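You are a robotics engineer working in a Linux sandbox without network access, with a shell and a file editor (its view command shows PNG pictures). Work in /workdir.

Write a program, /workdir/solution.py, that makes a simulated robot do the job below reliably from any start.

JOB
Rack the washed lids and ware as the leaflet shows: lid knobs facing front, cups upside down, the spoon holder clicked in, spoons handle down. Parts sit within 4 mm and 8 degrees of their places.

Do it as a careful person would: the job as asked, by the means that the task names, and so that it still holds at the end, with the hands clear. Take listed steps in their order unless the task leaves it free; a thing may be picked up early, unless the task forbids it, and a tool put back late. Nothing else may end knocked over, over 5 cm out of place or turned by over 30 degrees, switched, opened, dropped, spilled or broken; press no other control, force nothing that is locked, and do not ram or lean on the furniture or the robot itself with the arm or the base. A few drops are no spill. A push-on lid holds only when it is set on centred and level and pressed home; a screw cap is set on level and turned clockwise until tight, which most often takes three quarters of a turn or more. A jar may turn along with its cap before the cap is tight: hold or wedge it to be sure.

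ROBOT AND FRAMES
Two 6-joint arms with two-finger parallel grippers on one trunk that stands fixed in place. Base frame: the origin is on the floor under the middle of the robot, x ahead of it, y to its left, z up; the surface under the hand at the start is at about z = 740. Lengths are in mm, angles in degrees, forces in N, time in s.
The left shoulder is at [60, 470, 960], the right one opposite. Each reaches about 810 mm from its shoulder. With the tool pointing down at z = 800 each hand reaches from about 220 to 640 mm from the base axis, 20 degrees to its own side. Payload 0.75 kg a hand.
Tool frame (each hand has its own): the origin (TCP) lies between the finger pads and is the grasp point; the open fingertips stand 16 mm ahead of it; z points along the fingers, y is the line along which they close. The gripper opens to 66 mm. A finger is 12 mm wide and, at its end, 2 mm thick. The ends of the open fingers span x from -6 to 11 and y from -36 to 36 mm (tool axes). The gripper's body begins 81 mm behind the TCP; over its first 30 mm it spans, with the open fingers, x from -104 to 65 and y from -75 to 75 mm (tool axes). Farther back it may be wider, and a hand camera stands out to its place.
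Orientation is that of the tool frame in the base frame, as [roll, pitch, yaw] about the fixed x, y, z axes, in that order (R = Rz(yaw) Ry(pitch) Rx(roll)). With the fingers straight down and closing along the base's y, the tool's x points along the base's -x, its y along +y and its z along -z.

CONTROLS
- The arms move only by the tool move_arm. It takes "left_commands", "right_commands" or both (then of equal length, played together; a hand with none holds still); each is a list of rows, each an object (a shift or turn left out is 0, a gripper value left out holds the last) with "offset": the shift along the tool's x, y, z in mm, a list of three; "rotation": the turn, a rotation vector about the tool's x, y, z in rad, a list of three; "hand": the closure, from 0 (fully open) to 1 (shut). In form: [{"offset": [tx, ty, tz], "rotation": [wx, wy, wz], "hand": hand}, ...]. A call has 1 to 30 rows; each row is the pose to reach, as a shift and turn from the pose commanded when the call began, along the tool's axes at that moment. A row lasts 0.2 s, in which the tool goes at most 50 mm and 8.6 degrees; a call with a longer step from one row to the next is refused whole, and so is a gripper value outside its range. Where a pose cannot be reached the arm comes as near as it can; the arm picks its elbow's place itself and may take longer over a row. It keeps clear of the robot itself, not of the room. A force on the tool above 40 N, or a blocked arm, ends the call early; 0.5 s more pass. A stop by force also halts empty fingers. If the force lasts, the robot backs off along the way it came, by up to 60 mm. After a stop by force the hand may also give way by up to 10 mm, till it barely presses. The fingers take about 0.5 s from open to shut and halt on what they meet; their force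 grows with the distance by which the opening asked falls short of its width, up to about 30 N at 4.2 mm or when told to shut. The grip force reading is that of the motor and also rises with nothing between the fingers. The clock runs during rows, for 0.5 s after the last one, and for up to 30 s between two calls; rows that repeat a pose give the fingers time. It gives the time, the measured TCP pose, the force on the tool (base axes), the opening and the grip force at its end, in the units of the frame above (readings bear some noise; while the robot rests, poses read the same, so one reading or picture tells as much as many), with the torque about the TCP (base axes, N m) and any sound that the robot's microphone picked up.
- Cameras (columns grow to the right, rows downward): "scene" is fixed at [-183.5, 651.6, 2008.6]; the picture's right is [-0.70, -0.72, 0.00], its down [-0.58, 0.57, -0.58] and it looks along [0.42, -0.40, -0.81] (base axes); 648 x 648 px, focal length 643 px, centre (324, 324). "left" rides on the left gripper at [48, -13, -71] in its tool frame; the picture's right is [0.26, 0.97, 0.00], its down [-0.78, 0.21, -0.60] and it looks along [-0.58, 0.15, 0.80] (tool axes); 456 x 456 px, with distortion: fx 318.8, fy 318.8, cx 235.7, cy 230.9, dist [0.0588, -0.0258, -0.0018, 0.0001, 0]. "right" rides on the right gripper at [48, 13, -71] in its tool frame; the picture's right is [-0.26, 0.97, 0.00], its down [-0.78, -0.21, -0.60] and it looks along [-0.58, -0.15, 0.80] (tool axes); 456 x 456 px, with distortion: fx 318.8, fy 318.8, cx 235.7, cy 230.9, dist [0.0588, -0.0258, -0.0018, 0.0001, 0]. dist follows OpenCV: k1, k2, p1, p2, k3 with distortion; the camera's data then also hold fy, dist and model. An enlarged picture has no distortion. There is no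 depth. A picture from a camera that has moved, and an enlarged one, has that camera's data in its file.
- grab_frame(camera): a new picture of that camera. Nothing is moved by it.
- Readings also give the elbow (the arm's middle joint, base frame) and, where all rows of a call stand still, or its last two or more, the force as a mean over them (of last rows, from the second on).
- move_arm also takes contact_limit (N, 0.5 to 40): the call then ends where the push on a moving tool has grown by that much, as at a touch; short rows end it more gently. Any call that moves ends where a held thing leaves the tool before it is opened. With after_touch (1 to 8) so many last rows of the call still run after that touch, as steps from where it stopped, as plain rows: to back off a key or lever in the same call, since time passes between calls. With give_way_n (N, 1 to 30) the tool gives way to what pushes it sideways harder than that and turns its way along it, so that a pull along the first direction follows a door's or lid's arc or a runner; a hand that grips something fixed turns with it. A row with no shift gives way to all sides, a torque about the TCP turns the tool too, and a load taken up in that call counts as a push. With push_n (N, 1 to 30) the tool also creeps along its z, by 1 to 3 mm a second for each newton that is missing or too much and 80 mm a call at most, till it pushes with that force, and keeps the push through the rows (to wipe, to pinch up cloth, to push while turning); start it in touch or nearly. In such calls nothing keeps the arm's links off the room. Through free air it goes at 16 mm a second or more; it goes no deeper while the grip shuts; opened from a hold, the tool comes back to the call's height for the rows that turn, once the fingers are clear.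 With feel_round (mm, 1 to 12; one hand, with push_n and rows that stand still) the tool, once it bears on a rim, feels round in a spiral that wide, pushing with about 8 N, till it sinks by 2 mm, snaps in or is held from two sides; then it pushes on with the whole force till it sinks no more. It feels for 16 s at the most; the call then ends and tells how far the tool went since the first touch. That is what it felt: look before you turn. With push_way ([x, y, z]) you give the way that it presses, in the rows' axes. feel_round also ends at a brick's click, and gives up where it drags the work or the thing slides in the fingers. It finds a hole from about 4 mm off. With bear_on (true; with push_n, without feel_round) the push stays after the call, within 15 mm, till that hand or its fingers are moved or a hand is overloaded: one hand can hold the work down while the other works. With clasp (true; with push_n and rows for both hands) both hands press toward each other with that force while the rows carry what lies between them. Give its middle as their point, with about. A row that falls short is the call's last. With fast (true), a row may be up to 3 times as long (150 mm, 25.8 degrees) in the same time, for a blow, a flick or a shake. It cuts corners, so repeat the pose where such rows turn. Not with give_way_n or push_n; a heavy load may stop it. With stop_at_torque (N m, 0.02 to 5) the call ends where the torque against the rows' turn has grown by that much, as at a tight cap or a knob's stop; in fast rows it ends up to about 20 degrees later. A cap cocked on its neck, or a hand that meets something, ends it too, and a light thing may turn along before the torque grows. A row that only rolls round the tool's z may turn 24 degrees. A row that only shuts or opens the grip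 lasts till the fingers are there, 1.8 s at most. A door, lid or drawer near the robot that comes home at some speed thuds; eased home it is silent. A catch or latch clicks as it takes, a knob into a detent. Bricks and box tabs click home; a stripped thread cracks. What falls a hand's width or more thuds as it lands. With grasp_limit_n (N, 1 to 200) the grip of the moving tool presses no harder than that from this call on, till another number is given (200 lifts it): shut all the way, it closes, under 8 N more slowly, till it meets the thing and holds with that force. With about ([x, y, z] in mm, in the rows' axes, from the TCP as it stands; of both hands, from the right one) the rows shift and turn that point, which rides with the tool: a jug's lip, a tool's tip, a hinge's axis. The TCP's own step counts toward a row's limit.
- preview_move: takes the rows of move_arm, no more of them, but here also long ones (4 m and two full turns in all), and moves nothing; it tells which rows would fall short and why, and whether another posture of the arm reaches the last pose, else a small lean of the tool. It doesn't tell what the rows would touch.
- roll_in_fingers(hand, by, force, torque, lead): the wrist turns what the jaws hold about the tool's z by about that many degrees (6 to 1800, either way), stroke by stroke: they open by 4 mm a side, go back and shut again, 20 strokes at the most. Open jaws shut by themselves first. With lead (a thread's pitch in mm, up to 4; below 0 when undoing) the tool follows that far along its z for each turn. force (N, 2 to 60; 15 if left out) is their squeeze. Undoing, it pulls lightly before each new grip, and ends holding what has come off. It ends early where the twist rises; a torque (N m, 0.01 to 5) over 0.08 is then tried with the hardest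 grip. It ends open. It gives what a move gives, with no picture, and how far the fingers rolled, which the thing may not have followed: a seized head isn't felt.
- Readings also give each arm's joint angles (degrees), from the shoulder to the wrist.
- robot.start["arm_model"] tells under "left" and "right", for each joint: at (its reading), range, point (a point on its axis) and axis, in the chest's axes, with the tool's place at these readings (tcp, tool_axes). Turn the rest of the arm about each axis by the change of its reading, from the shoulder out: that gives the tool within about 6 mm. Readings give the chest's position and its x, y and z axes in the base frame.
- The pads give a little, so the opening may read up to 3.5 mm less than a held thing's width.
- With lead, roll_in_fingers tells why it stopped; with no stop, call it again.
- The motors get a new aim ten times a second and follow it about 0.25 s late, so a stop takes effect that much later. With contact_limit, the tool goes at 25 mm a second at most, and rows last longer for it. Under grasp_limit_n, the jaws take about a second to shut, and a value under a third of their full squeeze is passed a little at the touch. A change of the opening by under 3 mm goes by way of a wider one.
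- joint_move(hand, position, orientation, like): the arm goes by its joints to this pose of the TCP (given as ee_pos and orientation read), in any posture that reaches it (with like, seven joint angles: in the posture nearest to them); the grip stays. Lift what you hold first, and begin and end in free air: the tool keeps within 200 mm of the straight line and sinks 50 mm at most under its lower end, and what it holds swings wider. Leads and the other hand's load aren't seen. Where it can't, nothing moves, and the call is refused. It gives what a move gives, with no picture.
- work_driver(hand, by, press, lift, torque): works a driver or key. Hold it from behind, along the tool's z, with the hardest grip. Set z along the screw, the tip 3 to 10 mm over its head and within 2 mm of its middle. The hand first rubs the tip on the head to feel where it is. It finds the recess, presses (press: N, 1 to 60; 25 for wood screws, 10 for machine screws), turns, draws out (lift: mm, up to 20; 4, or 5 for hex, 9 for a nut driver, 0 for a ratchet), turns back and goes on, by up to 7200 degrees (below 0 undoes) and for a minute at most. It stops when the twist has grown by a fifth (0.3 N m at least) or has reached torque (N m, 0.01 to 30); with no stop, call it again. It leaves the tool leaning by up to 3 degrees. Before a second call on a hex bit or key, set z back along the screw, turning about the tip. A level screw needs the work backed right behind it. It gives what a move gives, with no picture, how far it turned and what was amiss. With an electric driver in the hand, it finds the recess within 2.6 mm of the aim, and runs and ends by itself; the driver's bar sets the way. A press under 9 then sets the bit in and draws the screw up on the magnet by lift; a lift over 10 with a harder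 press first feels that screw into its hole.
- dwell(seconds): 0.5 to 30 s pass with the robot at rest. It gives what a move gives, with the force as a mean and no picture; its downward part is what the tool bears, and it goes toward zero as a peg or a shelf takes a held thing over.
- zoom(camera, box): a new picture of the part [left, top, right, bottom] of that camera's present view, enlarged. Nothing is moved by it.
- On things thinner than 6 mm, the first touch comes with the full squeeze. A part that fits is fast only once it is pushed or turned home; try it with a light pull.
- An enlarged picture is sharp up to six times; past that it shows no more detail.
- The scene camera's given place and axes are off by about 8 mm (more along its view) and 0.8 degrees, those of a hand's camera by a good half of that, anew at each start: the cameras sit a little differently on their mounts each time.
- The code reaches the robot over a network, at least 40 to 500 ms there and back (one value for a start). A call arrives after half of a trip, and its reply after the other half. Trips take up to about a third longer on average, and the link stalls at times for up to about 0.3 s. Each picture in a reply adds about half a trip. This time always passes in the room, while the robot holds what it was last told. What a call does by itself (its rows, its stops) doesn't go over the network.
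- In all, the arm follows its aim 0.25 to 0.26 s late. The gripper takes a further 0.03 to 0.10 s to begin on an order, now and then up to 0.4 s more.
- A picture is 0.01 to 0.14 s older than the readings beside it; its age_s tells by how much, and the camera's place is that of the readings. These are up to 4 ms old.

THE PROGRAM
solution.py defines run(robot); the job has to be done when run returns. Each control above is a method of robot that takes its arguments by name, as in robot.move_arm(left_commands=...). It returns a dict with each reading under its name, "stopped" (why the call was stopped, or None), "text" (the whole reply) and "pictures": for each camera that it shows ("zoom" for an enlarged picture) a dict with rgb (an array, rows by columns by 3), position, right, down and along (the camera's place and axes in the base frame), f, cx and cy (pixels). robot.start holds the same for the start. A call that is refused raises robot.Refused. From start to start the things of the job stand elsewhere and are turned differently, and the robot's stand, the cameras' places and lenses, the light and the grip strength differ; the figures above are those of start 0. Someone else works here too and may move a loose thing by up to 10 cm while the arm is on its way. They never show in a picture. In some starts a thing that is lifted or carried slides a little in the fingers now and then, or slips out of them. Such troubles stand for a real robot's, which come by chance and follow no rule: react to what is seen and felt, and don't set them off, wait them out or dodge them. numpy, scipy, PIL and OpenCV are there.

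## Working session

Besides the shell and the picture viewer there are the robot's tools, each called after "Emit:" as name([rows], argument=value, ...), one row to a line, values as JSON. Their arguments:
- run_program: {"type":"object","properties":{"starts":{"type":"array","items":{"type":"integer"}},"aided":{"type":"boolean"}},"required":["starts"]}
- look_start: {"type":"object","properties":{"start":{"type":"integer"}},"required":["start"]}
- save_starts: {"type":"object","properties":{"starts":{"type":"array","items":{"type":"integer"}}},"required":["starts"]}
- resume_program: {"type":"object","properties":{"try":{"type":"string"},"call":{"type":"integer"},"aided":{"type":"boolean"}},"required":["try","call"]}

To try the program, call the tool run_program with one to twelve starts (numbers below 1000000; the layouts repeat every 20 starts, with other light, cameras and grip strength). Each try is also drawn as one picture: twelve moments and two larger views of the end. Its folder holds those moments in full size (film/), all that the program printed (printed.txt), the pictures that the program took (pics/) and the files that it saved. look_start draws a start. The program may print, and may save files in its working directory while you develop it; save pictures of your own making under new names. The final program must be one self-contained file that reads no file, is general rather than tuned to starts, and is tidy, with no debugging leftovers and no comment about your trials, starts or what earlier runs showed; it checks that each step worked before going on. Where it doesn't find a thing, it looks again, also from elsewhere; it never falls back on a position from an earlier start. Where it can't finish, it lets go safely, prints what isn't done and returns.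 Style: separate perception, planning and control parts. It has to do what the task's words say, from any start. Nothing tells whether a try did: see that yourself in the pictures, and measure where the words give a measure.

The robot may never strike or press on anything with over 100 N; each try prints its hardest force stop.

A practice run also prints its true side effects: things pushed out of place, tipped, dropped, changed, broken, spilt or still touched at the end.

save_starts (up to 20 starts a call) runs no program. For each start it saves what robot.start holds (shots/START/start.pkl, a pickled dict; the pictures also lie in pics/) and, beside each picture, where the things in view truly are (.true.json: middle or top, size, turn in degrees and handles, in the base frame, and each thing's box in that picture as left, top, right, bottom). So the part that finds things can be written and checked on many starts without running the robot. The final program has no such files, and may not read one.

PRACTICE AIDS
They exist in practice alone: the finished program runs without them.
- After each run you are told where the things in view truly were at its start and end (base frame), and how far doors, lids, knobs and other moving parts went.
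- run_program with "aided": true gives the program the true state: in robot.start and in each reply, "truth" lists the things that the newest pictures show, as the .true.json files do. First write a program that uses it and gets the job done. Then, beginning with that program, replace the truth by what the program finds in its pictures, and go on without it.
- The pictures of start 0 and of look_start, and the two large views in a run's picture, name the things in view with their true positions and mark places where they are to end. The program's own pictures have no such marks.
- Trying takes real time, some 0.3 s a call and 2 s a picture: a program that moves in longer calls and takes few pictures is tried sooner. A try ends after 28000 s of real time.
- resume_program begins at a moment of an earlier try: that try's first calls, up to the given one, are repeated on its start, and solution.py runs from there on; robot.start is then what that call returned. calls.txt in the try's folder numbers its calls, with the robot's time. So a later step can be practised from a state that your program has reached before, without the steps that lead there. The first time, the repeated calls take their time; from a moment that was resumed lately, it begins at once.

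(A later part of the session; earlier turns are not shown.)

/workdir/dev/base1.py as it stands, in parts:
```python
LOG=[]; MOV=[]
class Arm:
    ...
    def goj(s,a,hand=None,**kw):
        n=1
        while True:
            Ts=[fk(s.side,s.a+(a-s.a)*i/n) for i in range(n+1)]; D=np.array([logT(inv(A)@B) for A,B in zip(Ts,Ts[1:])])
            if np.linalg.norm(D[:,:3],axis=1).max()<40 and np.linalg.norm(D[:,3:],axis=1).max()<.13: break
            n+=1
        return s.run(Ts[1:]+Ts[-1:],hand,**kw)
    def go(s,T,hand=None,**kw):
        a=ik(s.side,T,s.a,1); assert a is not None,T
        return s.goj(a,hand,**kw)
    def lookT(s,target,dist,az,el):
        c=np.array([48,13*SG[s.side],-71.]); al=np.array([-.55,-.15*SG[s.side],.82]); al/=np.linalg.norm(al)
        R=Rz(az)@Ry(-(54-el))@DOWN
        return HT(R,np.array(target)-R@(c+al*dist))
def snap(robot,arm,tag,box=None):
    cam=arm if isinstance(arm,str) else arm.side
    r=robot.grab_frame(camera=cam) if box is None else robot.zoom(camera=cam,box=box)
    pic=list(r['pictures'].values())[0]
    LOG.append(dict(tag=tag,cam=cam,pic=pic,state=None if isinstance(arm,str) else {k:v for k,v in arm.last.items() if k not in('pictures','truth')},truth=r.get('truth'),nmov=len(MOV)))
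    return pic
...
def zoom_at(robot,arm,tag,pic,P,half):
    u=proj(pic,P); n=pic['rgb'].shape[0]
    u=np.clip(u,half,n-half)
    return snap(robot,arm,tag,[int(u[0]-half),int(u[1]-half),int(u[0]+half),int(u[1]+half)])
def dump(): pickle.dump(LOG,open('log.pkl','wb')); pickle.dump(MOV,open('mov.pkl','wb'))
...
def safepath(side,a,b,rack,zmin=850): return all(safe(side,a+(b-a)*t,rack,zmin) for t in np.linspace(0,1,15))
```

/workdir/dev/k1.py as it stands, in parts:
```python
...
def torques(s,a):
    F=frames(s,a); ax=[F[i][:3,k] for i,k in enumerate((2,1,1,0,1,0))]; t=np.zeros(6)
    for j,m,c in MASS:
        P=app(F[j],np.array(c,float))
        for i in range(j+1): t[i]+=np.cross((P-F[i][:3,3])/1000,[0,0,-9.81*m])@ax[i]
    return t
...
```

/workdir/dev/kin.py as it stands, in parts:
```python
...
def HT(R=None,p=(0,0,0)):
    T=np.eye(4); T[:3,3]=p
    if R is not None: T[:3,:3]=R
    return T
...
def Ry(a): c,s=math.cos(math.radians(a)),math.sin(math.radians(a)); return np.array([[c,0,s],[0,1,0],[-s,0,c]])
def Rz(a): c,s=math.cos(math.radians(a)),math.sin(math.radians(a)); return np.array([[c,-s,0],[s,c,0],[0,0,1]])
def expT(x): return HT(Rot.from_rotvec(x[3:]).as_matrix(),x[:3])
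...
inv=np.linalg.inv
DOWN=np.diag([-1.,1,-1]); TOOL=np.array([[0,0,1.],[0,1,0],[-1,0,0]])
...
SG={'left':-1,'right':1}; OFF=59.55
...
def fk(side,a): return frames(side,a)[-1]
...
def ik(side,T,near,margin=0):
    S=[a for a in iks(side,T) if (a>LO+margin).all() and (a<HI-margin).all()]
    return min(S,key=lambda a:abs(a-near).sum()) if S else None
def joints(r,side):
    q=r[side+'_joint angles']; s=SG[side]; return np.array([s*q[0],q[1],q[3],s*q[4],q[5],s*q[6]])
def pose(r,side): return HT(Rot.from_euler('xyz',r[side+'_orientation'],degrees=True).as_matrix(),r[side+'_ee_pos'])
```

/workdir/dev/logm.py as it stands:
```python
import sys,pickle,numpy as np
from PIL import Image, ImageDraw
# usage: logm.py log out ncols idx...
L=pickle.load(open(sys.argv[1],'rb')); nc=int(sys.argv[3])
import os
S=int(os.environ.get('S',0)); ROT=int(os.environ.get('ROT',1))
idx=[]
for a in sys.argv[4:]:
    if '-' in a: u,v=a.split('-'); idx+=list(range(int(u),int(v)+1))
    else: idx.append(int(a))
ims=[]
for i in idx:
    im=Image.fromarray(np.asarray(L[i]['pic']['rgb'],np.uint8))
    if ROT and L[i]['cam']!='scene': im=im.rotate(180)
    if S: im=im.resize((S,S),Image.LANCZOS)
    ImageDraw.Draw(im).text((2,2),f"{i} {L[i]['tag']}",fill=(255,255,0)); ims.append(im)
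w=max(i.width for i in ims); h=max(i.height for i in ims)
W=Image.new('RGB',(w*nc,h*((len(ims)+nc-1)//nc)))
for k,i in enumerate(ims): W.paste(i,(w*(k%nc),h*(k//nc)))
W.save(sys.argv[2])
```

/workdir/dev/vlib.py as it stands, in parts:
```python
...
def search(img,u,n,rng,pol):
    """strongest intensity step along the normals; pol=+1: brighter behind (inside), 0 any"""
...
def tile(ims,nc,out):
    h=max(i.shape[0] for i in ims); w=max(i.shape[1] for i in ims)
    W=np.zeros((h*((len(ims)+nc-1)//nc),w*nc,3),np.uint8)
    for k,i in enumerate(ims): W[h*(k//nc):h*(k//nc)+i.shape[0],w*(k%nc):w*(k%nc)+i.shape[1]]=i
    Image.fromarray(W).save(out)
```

```bash
cd /workdir
cat dev/kin.py dev/base1.py > solution.py; cat >> solution.py <<'E'
def run(robot):
    th={t['name']:t for t in robot.start['truth']}; rack=np.array(th['draining rack']['centre'])
    A={s:Arm(robot,s) for s in('left','right')}; park={s:np.array([-35.*SG[s],-35,110,0,95,0]) for s in A}
    for s in A: A[s].goj(park[s])
    R=A['right']; L=A['left']
    rng=np.random.default_rng(1)
    # friction
    for T in (HT(Rz(20)@Ry(-30)@DOWN,[560,-150,930]),HT(Rz(0)@DOWN,[330,-400,930])):
        R.go(T); a0=R.a.copy(); MOV[-1]['tag']='f0'
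        for k in range(3): r=robot.dwell(seconds=.5); MOV.append(dict(side='right',cmd=R.cmd,a=R.a,r={k:v for k,v in r.items() if k not in('pictures','truth')},tag='dwell'))
        for t in [.3,.6,.9,1.2,1.5,1.8,2.1,2.4,2.7,3,2.7,2.4,2.1,1.8,1.5,1.2,.9,.6,.3,0,-.3,-.6,-.9,1.5,3,0,-3,0]:
            R.run([fk('right',a0+t*np.array([1,1,-1,1,1,1]))]); MOV[-1]['tag']='f1'
        for k in range(25):
            R.goj(a0+rng.normal(size=6)*1.2); MOV[-1]['tag']='f2'
    R.goj(park['right'])
    def view(arm,tg,d,az,el,tag,half,zmin=790):
        a=ik(arm.side,arm.lookT(tg,d,az,el),arm.a,2)
        if a is None or fk(arm.side,a)[2,3]<zmin: print('skip',tag,d,az,el); return
        T=fk(arm.side,a); up=T.copy(); up[2,3]+=40
        if not safepath(arm.side,arm.a,a,np.array([700,0,0]),815): print('unsafe',tag,d,az,el); return
        arm.goj(a); p=snap(robot,arm,tag); zoom_at(robot,arm,tag+'z',p,tg,half)
    H=np.array(th['spoon holder']['centre'])
    for d,az,el in[(230,0,60),(220,-40,45),(230,40,45),(260,75,40),(260,-70,40),(200,0,85)]: view(R,H,d,az,el,'holder',110,840)
    R.goj(park['right'])
    R.go(HT(DOWN,[H[0]-25,H[1],880])); p=snap(robot,R,'holder_top'); zoom_at(robot,R,'holder_top',p,H+[-50,0,33],70)
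    R.go(HT(Ry(25)@DOWN,[H[0]-90,H[1]+10,870])); p=snap(robot,R,'holder_top'); zoom_at(robot,R,'holder_top',p,H+[-50,0,33],70)
    R.goj(park['right'])
    S=np.array([t['centre'] for t in robot.start['truth'] if t['name']=='dessert spoon']); S=S[S[:,0].argmin()]
    for d,az,el in[(230,0,80),(260,0,25),(240,80,45),(230,30,55)]: view(R,S+[10,-10,0],d,az,el,'spoon',120,815)
    B=[t['centre'] for t in robot.start['truth'] if t['name']=='chutney bowl']
    for d,az,el in[(220,0,70),(260,0,30)]: view(R,B[0],d,az,el,'bowl',70,815)
    P=np.array(th['side plate']['centre'])
    for d,az,el in[(300,15,65),(330,20,25)]: view(R,P,d,az,el,'plate',130,830)
    R.goj(park['right'])
    # gripper seen by the other hand
    G=np.array([400,0,1000.])
    R.go(HT(DOWN,[380,-80,1000]))
    L.go(HT(Rz(-80)@Ry(-50)@DOWN,[340,230,1010]))
    for yaw,hand in((0,0),(90,0),(45,0),(90,1),(0,1),(170,.5)):
        R.go(HT(Rz(yaw)@DOWN,[380,-80,1000]),hand); R.run([R.cmd]*3,hand)
        p=snap(robot,L,'grip'); LOG[-1]['other']={k:v for k,v in R.last.items() if k not in('pictures','truth')}; zoom_at(robot,L,'gripz',p,[380,-80,1050],90)
        if yaw in(0,170): snap(robot,R,'own')
    dump()
E
```

```text
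(no output)
```

Emit:
run_program(starts=[0], aided=true)

```text
start 0: the program ran to its end; ended at 245 s after 194 calls; force stops 0; side effects: none; picture: runs/006_start0/film.png
truly, at the start (base frame, mm): draining rack middle [464.0, 62.0, 786.0], turned -89.0 degrees; side plate middle [603.0, -280.0, 752.0], turned -91.0 degrees; large pot lid middle [578.0, 380.0, 771.0], turned -89.0 degrees; medium pot lid middle [390.0, 367.0, 770.0], turned -89.0 degrees; small pot lid middle [377.0, 534.0, 769.0], turned -89.0 degrees; tea tumbler middle [751.0, 474.0, 782.0], turned -30.0 degrees; tea tumbler middle [551.0, 563.0, 786.0], turned -89.0 degrees; tea tumbler middle [482.0, 506.0, 786.0], turned -89.0 degrees; chutney bowl middle [434.0, -424.0, 761.0], turned -33.0 degrees; chutney bowl middle [442.0, -543.0, 757.0], turned 129.0 degrees; dessert spoon middle [367.0, -262.0, 754.0], turned -91.0 degrees; dessert spoon middle [410.0, -263.0, 754.0], turned -91.0 degrees; dessert spoon middle [453.0, -264.0, 754.0], turned -91.0 degrees; dessert spoon middle [496.0, -265.0, 754.0], turned -91.0 degrees; spoon holder middle [603.0, -446.0, 777.0], turned -1.0 degrees; orange tray middle [515.0, -344.0, 747.0], turned -91.0 degrees
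truly, at the end (base frame, mm): draining rack middle [464.0, 62.0, 786.0], turned -89.0 degrees; side plate middle [603.0, -280.0, 752.0], turned -91.0 degrees; large pot lid middle [578.0, 380.0, 771.0], turned -89.0 degrees; medium pot lid middle [390.0, 367.0, 770.0], turned -89.0 degrees; small pot lid middle [377.0, 534.0, 769.0], turned -89.0 degrees; tea tumbler middle [751.0, 474.0, 782.0], turned -30.0 degrees; tea tumbler middle [551.0, 563.0, 786.0], turned -89.0 degrees; tea tumbler middle [482.0, 506.0, 786.0], turned -89.0 degrees; chutney bowl middle [434.0, -424.0, 761.0], turned -33.0 degrees; chutney bowl middle [442.0, -543.0, 757.0], turned 129.0 degrees; dessert spoon middle [367.0, -262.0, 754.0], turned -91.0 degrees; dessert spoon middle [410.0, -263.0, 754.0], turned -91.0 degrees; dessert spoon middle [453.0, -264.0, 754.0], turned -91.0 degrees; dessert spoon middle [496.0, -265.0, 754.0], turned -91.0 degrees; spoon holder middle [603.0, -446.0, 777.0], turned -1.0 degrees; red tray middle [488.0, 446.0, 745.0], turned -89.0 degrees
skip holder 200 0 85
```

```bash
cd /workdir/dev; cat > f1.py <<'E'
from kin import *
np.set_printoptions(precision=2,suppress=True,linewidth=200)
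M=pickle.load(open('/workdir/runs/006_start0/mov.pkl','rb'))
for m in M[2:40]:
    if m.get('tag')=='f0': a0=m['a']
    am=ik('right',pose(m['r'],'right'),m['a'])
    print(m.get('tag'),f"{m['r']['time']:.1f}",(m['a']-a0),'meas',am-a0,'jr',joints(m['r'],'right')-am,m['r']['right_ft_force'])
L=pickle.load(open('/workdir/runs/006_start0/log.pkl','rb')); print([(i,l['tag']) for i,l in enumerate(L) if l['tag'][-1]!='z'])
E
python3 f1.py; python3 logm.py ../runs/006_start0/log.pkl /tmp/a.png 4 1 3 5 7 9 11 13 15 17 19 21 25 27 29 
```

```text
f0 14.1 [0. 0. 0. 0. 0. 0.] meas [ 0.26 -0.44  0.96  0.48  0.09  0.14] jr [-0.01  0.09 -0.12 -0.05  0.08  0.07] [-13.6, -9.0, 0.0]
dwell 15.3 [0. 0. 0. 0. 0. 0.] meas [ 0.25 -0.44  0.94  0.44 -0.    0.15] jr [ 0.01  0.08 -0.1  -0.02  0.16  0.06] [-12.1, -8.4, -0.1]
dwell 16.5 [0. 0. 0. 0. 0. 0.] meas [ 0.25 -0.39  0.83  0.39  0.07  0.26] jr [ 0.01  0.03 -0.09  0.04  0.09 -0.05] [-11.5, -7.5, -0.4]
dwell 17.7 [0. 0. 0. 0. 0. 0.] meas [ 0.24 -0.35  0.75  0.4   0.12  0.25] jr [ 0.02 -0.01 -0.01  0.03 -0.06 -0.04] [-10.6, -7.1, -0.2]
f1 18.6 [ 0.3  0.3 -0.3  0.3  0.3  0.3] meas [ 0.27 -0.21  0.72  0.47  0.09  0.32] jr [-0.01  0.06 -0.08  0.05 -0.03 -0.11] [-12.8, -8.3, 1.2]
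f1 19.6 [ 0.6  0.6 -0.6  0.6  0.6  0.6] meas [ 0.49  0.38 -0.11  0.97  0.62  0.67] jr [-0.03  0.06 -0.05  0.05  0.04 -0.16] [-11.2, -8.3, -1.1]
f1 20.5 [ 0.9  0.9 -0.9  0.9  0.9  0.9] meas [ 0.86  0.75 -0.76  0.93  1.24  0.99] jr [-0.   -0.    0.   -0.01  0.02  0.02] [-13.8, -10.8, -1.7]
f1 21.4 [ 1.2  1.2 -1.2  1.2  1.2  1.2] meas [ 1.1   0.75 -0.73  1.43  1.05  1.21] jr [ 0.06  0.1  -0.03 -0.    0.01 -0.  ] [-4.5, -2.7, 2.5]
f1 22.3 [ 1.5  1.5 -1.5  1.5  1.5  1.5] meas [ 1.3   1.1  -0.84  1.96  1.27  1.43] jr [-0.04  0.04 -0.12  0.06  0.1  -0.02] [-14.9, -10.5, -1.6]
f1 23.2 [ 1.8  1.8 -1.8  1.8  1.8  1.8] meas [ 1.72  1.31 -0.92  1.97  1.43  2.  ] jr [-0.07  0.03 -0.04  0.05  0.04 -0.19] [-14.3, -11.1, -1.6]
f1 24.3 [ 2.1  2.1 -2.1  2.1  2.1  2.1] meas [ 2.01  1.58 -1.39  2.05  1.93  2.28] jr [-0.05  0.07 -0.07 -0.02  0.04  0.03] [-14.3, -10.4, -1.0]
f1 25.2 [ 2.4  2.4 -2.4  2.4  2.4  2.4] meas [ 2.26  2.   -1.92  2.62  2.46  2.49] jr [-0.   -0.06  0.06  0.01 -0.1  -0.08] [-12.3, -10.1, -1.0]
f1 26.1 [ 2.7  2.7 -2.7  2.7  2.7  2.7] meas [ 2.48  2.15 -1.99  3.13  2.73  2.74] jr [-0.02  0.09 -0.07 -0.01  0.03 -0.03] [-13.8, -10.2, -1.2]
f1 27.0 [ 3.  3. -3.  3.  3.  3.] meas [ 2.95  2.36 -1.99  3.18  2.71  2.98] jr [ 0.01  0.09 -0.07 -0.06  0.05  0.03] [-15.0, -11.0, -1.2]
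f1 27.9 [ 2.7  2.7 -2.7  2.7  2.7  2.7] meas [ 2.91  2.45 -2.21  3.14  2.97  2.79] jr [-0.05  0.1  -0.05  0.09 -0.01 -0.08] [-5.5, -3.4, 1.1]
f1 28.8 [ 2.4  2.4 -2.4  2.4  2.4  2.4] meas [ 2.6   2.46 -2.03  2.66  2.21  2.45] jr [ 0.06  0.08 -0.03 -0.04  0.05  0.06] [9.3, 7.4, 2.5]
f1 29.8 [ 2.1  2.1 -2.1  2.1  2.1  2.1] meas [ 2.18  2.49 -2.06  2.72  2.22  1.95] jr [-0.02  0.06 -0.   -0.09 -0.06  0.06] [1.8, 1.4, -2.4]
f1 30.6 [ 1.8  1.8 -1.8  1.8  1.8  1.8] meas [ 1.93  2.39 -1.39  2.17  1.61  1.79] jr [ 0.03  0.05 -0.17 -0.05  0.15 -0.08] [14.6, 11.6, -0.5]
f1 31.6 [ 1.5  1.5 -1.5  1.5  1.5  1.5] meas [ 1.5   2.38 -1.41  2.29  1.62  1.14] jr [-0.04  0.06 -0.16  0.03  0.14 -0.03] [7.9, 7.9, -3.3]
f1 32.5 [ 1.2  1.2 -1.2  1.2  1.2  1.2] meas [ 1.25  2.3  -1.07  1.85  1.28  1.15] jr [ 0.01  0.14 -0.19  0.07  0.08 -0.15] [16.3, 12.7, -1.3]
f1 33.4 [ 0.9  0.9 -0.9  0.9  0.9  0.9] meas [ 0.88  2.22 -1.17  1.55  1.35  0.92] jr [-0.02  0.02  0.01  0.08  0.01 -0.11] [17.3, 12.9, -1.6]
f1 34.3 [ 0.6  0.6 -0.6  0.6  0.6  0.6] meas [ 0.57  1.98 -0.98  1.62  1.19  0.05] jr [-0.01  0.06  0.02  0.01 -0.03 -0.04] [17.2, 12.6, -1.0]
f1 35.2 [ 0.3  0.3 -0.3  0.3  0.3  0.3] meas [ 0.27  1.4  -0.19  1.18  0.25  0.01] jr [-0.01  0.04 -0.07  0.04  0.12  0.  ] [16.7, 12.8, -0.8]
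f1 36.1 [0. 0. 0. 0. 0. 0.] meas [-0.03  1.24 -0.14  0.96  0.21 -0.2 ] jr [-0.01  0.   -0.02 -0.04 -0.05  0.01] [15.9, 12.2, -2.2]
f1 37.0 [-0.3 -0.3  0.3 -0.3 -0.3 -0.3] meas [-0.26  1.04  0.12  0.44 -0.14 -0.29] jr [ 0.02  0.11  0.02 -0.01 -0.   -0.1 ] [17.7, 11.2, -0.4]
f1 37.9 [-0.6 -0.6  0.6 -0.6 -0.6 -0.6] meas [-0.44  0.69  0.5   0.02 -0.49 -0.41] jr [-0.    0.06 -0.06  0.01  0.15  0.02] [17.3, 13.4, -0.2]
f1 38.8 [-0.9 -0.9  0.9 -0.9 -0.9 -0.9] meas [-0.75  0.61  0.47 -0.26 -0.52 -1.02] jr [ 0.01  0.03  0.07  0.09 -0.01 -0.17] [16.2, 10.9, -2.2]
f1 39.7 [ 1.5  1.5 -1.5  1.5  1.5  1.5] meas [ 1.59  0.99 -0.58  1.56  1.23  1.54] jr [-0.03  0.05 -0.08  0.07  0.03 -0.13] [-13.9, -9.4, -1.4]
f1 40.6 [ 3.  3. -3.  3.  3.  3.] meas [ 3.02  2.44 -1.97  3.14  2.51  2.99] jr [-0.06  0.    0.01  0.09 -0.04 -0.08] [-13.5, -10.8, -1.4]
f1 41.5 [0. 0. 0. 0. 0. 0.] meas [-0.24  1.63 -0.67  0.59  0.55  0.29] jr [ 0.    0.01  0.01 -0.07  0.01  0.02] [18.4, 11.8, -1.8]
f1 42.5 [-3. -3.  3. -3. -3. -3.] meas [-3.19 -1.47  2.48 -2.33 -2.76 -2.91] jr [-0.05  0.01 -0.04  0.06  0.02 -0.08] [17.5, 10.3, 0.2]
f1 43.3 [0. 0. 0. 0. 0. 0.] meas [ 0.29 -0.57  0.51  0.    0.17 -0.28] jr [-0.03  0.01 -0.07  0.02  0.09 -0.01] [-13.4, -9.1, -2.0]
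f2 44.5 [ 0.41  0.99  0.4  -1.56  1.09  0.54] meas [ 0.3   0.46  0.27 -1.02  1.01  0.26] jr [-0.04  0.08 -0.03  0.14  0.05 -0.15] [-2.9, -2.8, 1.8]
f2 45.5 [-0.64  0.7   0.44  0.35  0.03  0.66] meas [-0.58  0.48  0.36  0.72  0.64  0.59] jr [-0.06  0.06 -0.12  0.11  0.12 -0.18] [-6.0, -4.1, 2.1]
f2 46.7 [-0.88 -0.2  -0.58  0.72  0.05 -0.35] meas [-0.95  0.51 -0.36  1.45  0.63 -0.67] jr [ 0.01  0.03 -0.01  0.07  0.04 -0.12] [-5.4, -2.6, -3.8]
f2 47.8 [-0.94 -0.31  0.01 -0.33  1.55  1.21] meas [-0.99  0.49 -0.44  0.65  2.01  0.63] jr [ 0.05  0.05 -0.02 -0.03 -0.05  0.08] [3.9, 2.9, -2.0]
f2 48.9 [-3.25 -2.27 -0.21 -0.51  0.26  0.26] meas [-3.4  -0.62 -0.36 -0.04  0.7   0.33] jr [-0.04  0.06 -0.1   0.07  0.06 -0.12] [5.3, 2.3, -4.9]
f2 50.2 [ 2.54 -1.33 -0.45  2.45  0.78  0.8 ] meas [ 2.48 -0.61 -1.48  2.96  1.57  0.4 ] jr [-0.02  0.06 -0.08  0.17 -0.01 -0.19] [-9.8, -7.2, -3.1]
[(0, 'holder'), (2, 'holder'), (4, 'holder'), (6, 'holder'), (8, 'holder'), (10, 'holder_top'), (11, 'holder_top'), (12, 'holder_top'), (13, 'holder_top'), (14, 'spoon'), (16, 'spoon'), (18, 'spoon'), (20, 'spoon'), (22, 'bowl'), (24, 'bowl'), (26, 'plate'), (28, 'plate'), (30, 'grip'), (32, 'own'), (33, 'grip'), (35, 'grip'), (37, 'grip'), (39, 'grip'), (41, 'own'), (42, 'grip'), (44, 'own')]
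```

View /tmp/a.png

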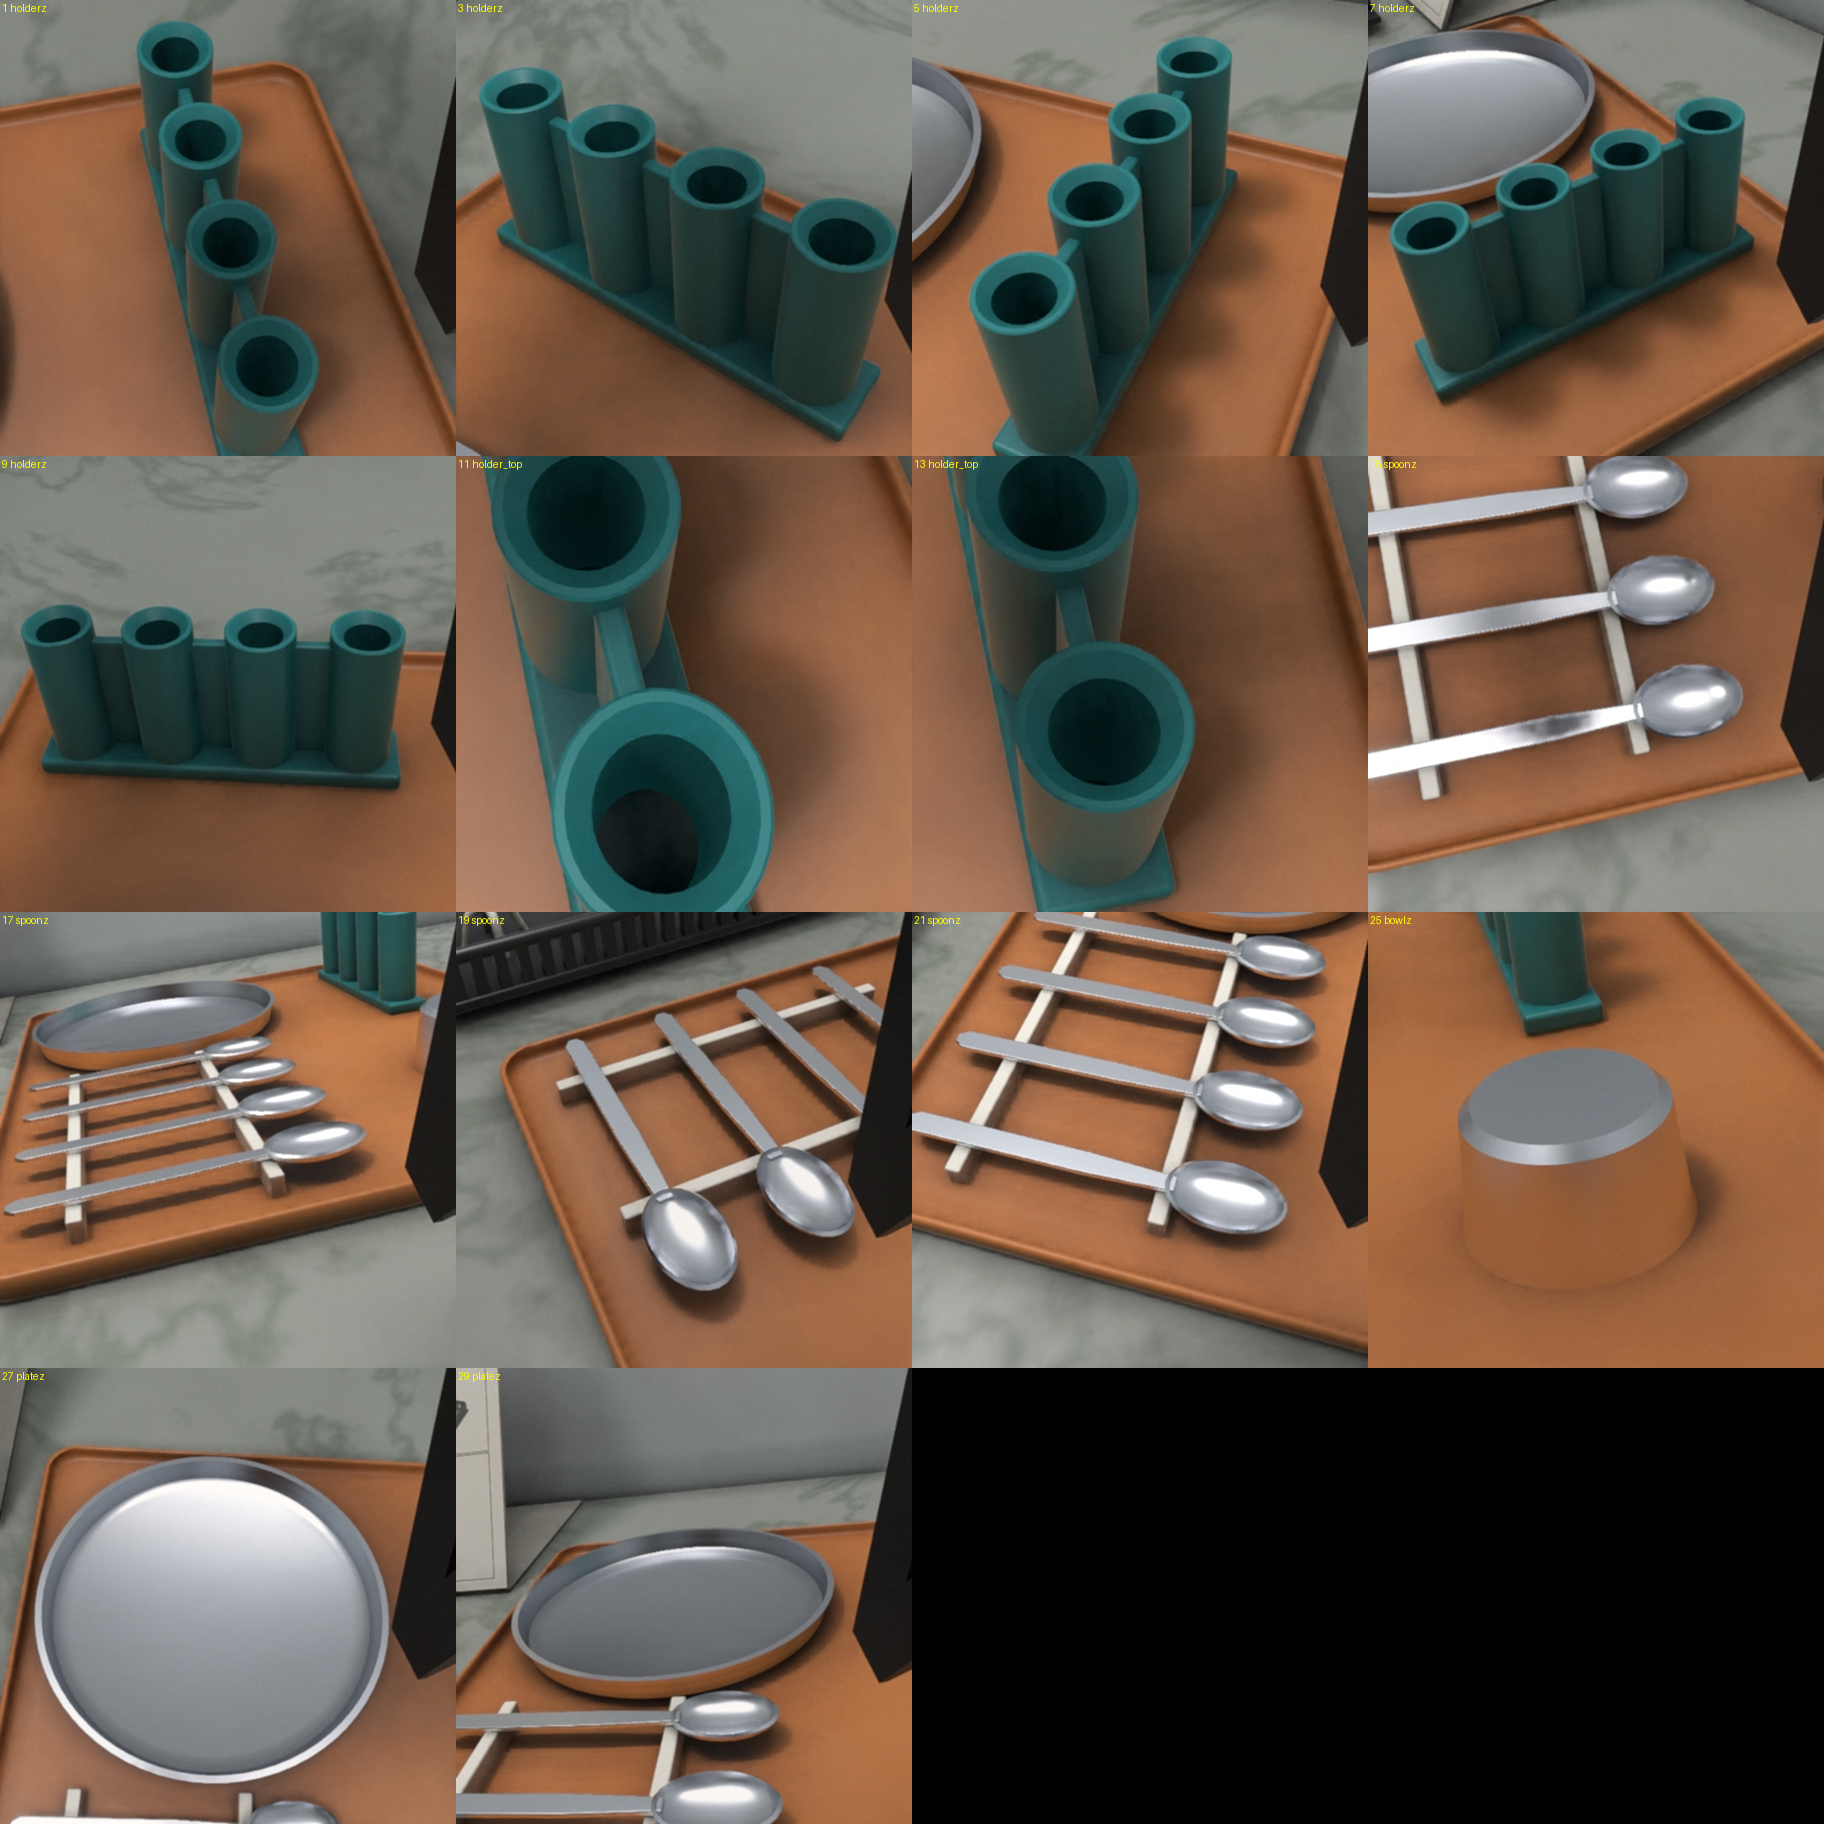

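```bash
cd /workdir/dev; cat > f2.py <<'E'
from k1 import *
R=[]
for name,st in(('005',0),('005',2),('005',15),('006',0)):
    M=pickle.load(open(f'/workdir/runs/{name}_start{st}/mov.pkl','rb')); S=pickle.load(open(f'/workdir/shots/{st}/start.pkl','rb'))
    for s in('left','right'):
        T0=pose(S,s); ms=[m for m in M if m['side']==s]; prev=ik(s,T0,joints(S,s))
        for m in ms:
            am=ik(s,pose(m['r'],s),m['a'],-3); d=m['a']-prev; prev=m['a']
            if am is None or am[2]<35 or abs(am[4])<30: continue
            Jm=np.array([(ik(s,T0@expT(np.eye(6)[k]*[.01,.01,.01,1e-4,1e-4,1e-4])@inv(T0)@m['cmd'],m['a'],-3)-m['a'])/[.01,.01,.01,1e-4*57.3,1e-4*57.3,1e-4*57.3][k] for k in range(6)]).T
            R.append(dict(key=(name,st,s),lag=am-m['a'],d=d,tau=torques(s,am),J=Jm,T0=T0))
keys=sorted({r['key'] for r in R}); A=[];b=[];jj=[]
for r in R:
    for i in range(6):
        if abs(r['d'][i])<4: continue
        row=np.zeros(24+6*len(keys)); sg=np.sign(r['d'][i]); row[4*i:4*i+4]=[r['tau'][i],-sg,-sg*abs(r['tau'][i]),1]
        k=24+6*keys.index(r['key']); row[k:k+6]=r['J'][i]; A.append(row); b.append(r['lag'][i]); jj.append(i)
A=np.array(A);b=np.array(b);jj=np.array(jj)
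P=np.diag(np.r_[np.tile([.2,.1,.2,2],6),np.tile([.03]*3+[.2]*3,len(keys))]); x=np.linalg.lstsq(np.vstack([A,P]),np.r_[b,np.zeros(len(P))],rcond=None)[0]
print('tau, dead, dead*tau, const'); print(x[:24].reshape(6,4).round(3).tolist()); print([round(float((A@x-b)[jj==i].std()),2) for i in range(6)])
for k,key in enumerate(keys):
    T0=[r['T0'] for r in R if r['key']==key][0]; print(key,x[24+6*k:30+6*k],'to DOWN',np.degrees(Rot.from_matrix(T0[:3,:3].T@DOWN).as_rotvec()))
E
python3 f2.py | tail -n +3; python3 logm.py ../runs/006_start0/log.pkl /tmp/a.png 4 31 34 36 38 40 43 32 41
```

```text
tau, dead, dead*tau, const
[[-0.0, 0.035, -0.0, -0.005], [0.15, 0.221, 0.088, 0.114], [0.132, 0.677, -0.09, -0.038], [0.203, 0.124, 0.388, 0.079], [0.149, 0.201, -0.291, -0.028], [-0.347, 0.179, -0.271, -0.038]]
[0.19, 0.22, 0.35, 0.18, 0.25, 0.25]
('005', 0, 'left') [ 0.26 -0.25 -6.38  0.87 -0.67  0.1 ] to DOWN [ 0.6 -0.5 -0.2]
('005', 0, 'right') [-0.12  0.62 -7.77 -0.77 -0.77 -0.07] to DOWN [-0.7 -0.5  0.2]
('005', 2, 'left') [ 0.11 -0.49 -6.72  0.8  -0.86  0.06] to DOWN [ 0.6 -0.7 -0.2]
('005', 2, 'right') [-0.38 -0.26 -8.82 -0.82 -0.67  0.06] to DOWN [-0.8 -0.5  0.3]
('005', 15, 'left') [  0.53  -0.22 -11.04   1.16  -0.82   0.08] to DOWN [ 0.9 -0.6 -0.2]
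('005', 15, 'right') [-0.18 -0.54 -4.38 -0.21 -0.83 -0.06] to DOWN [-0.4 -0.7  0.1]
('006', 0, 'left') [ 0.19 -0.42 -6.38  0.81 -0.91  0.09] to DOWN [ 0.6 -0.5 -0.2]
('006', 0, 'right') [ 0.04  0.82 -7.42 -0.81 -0.64 -0.09] to DOWN [-0.7 -0.5  0.2]
```

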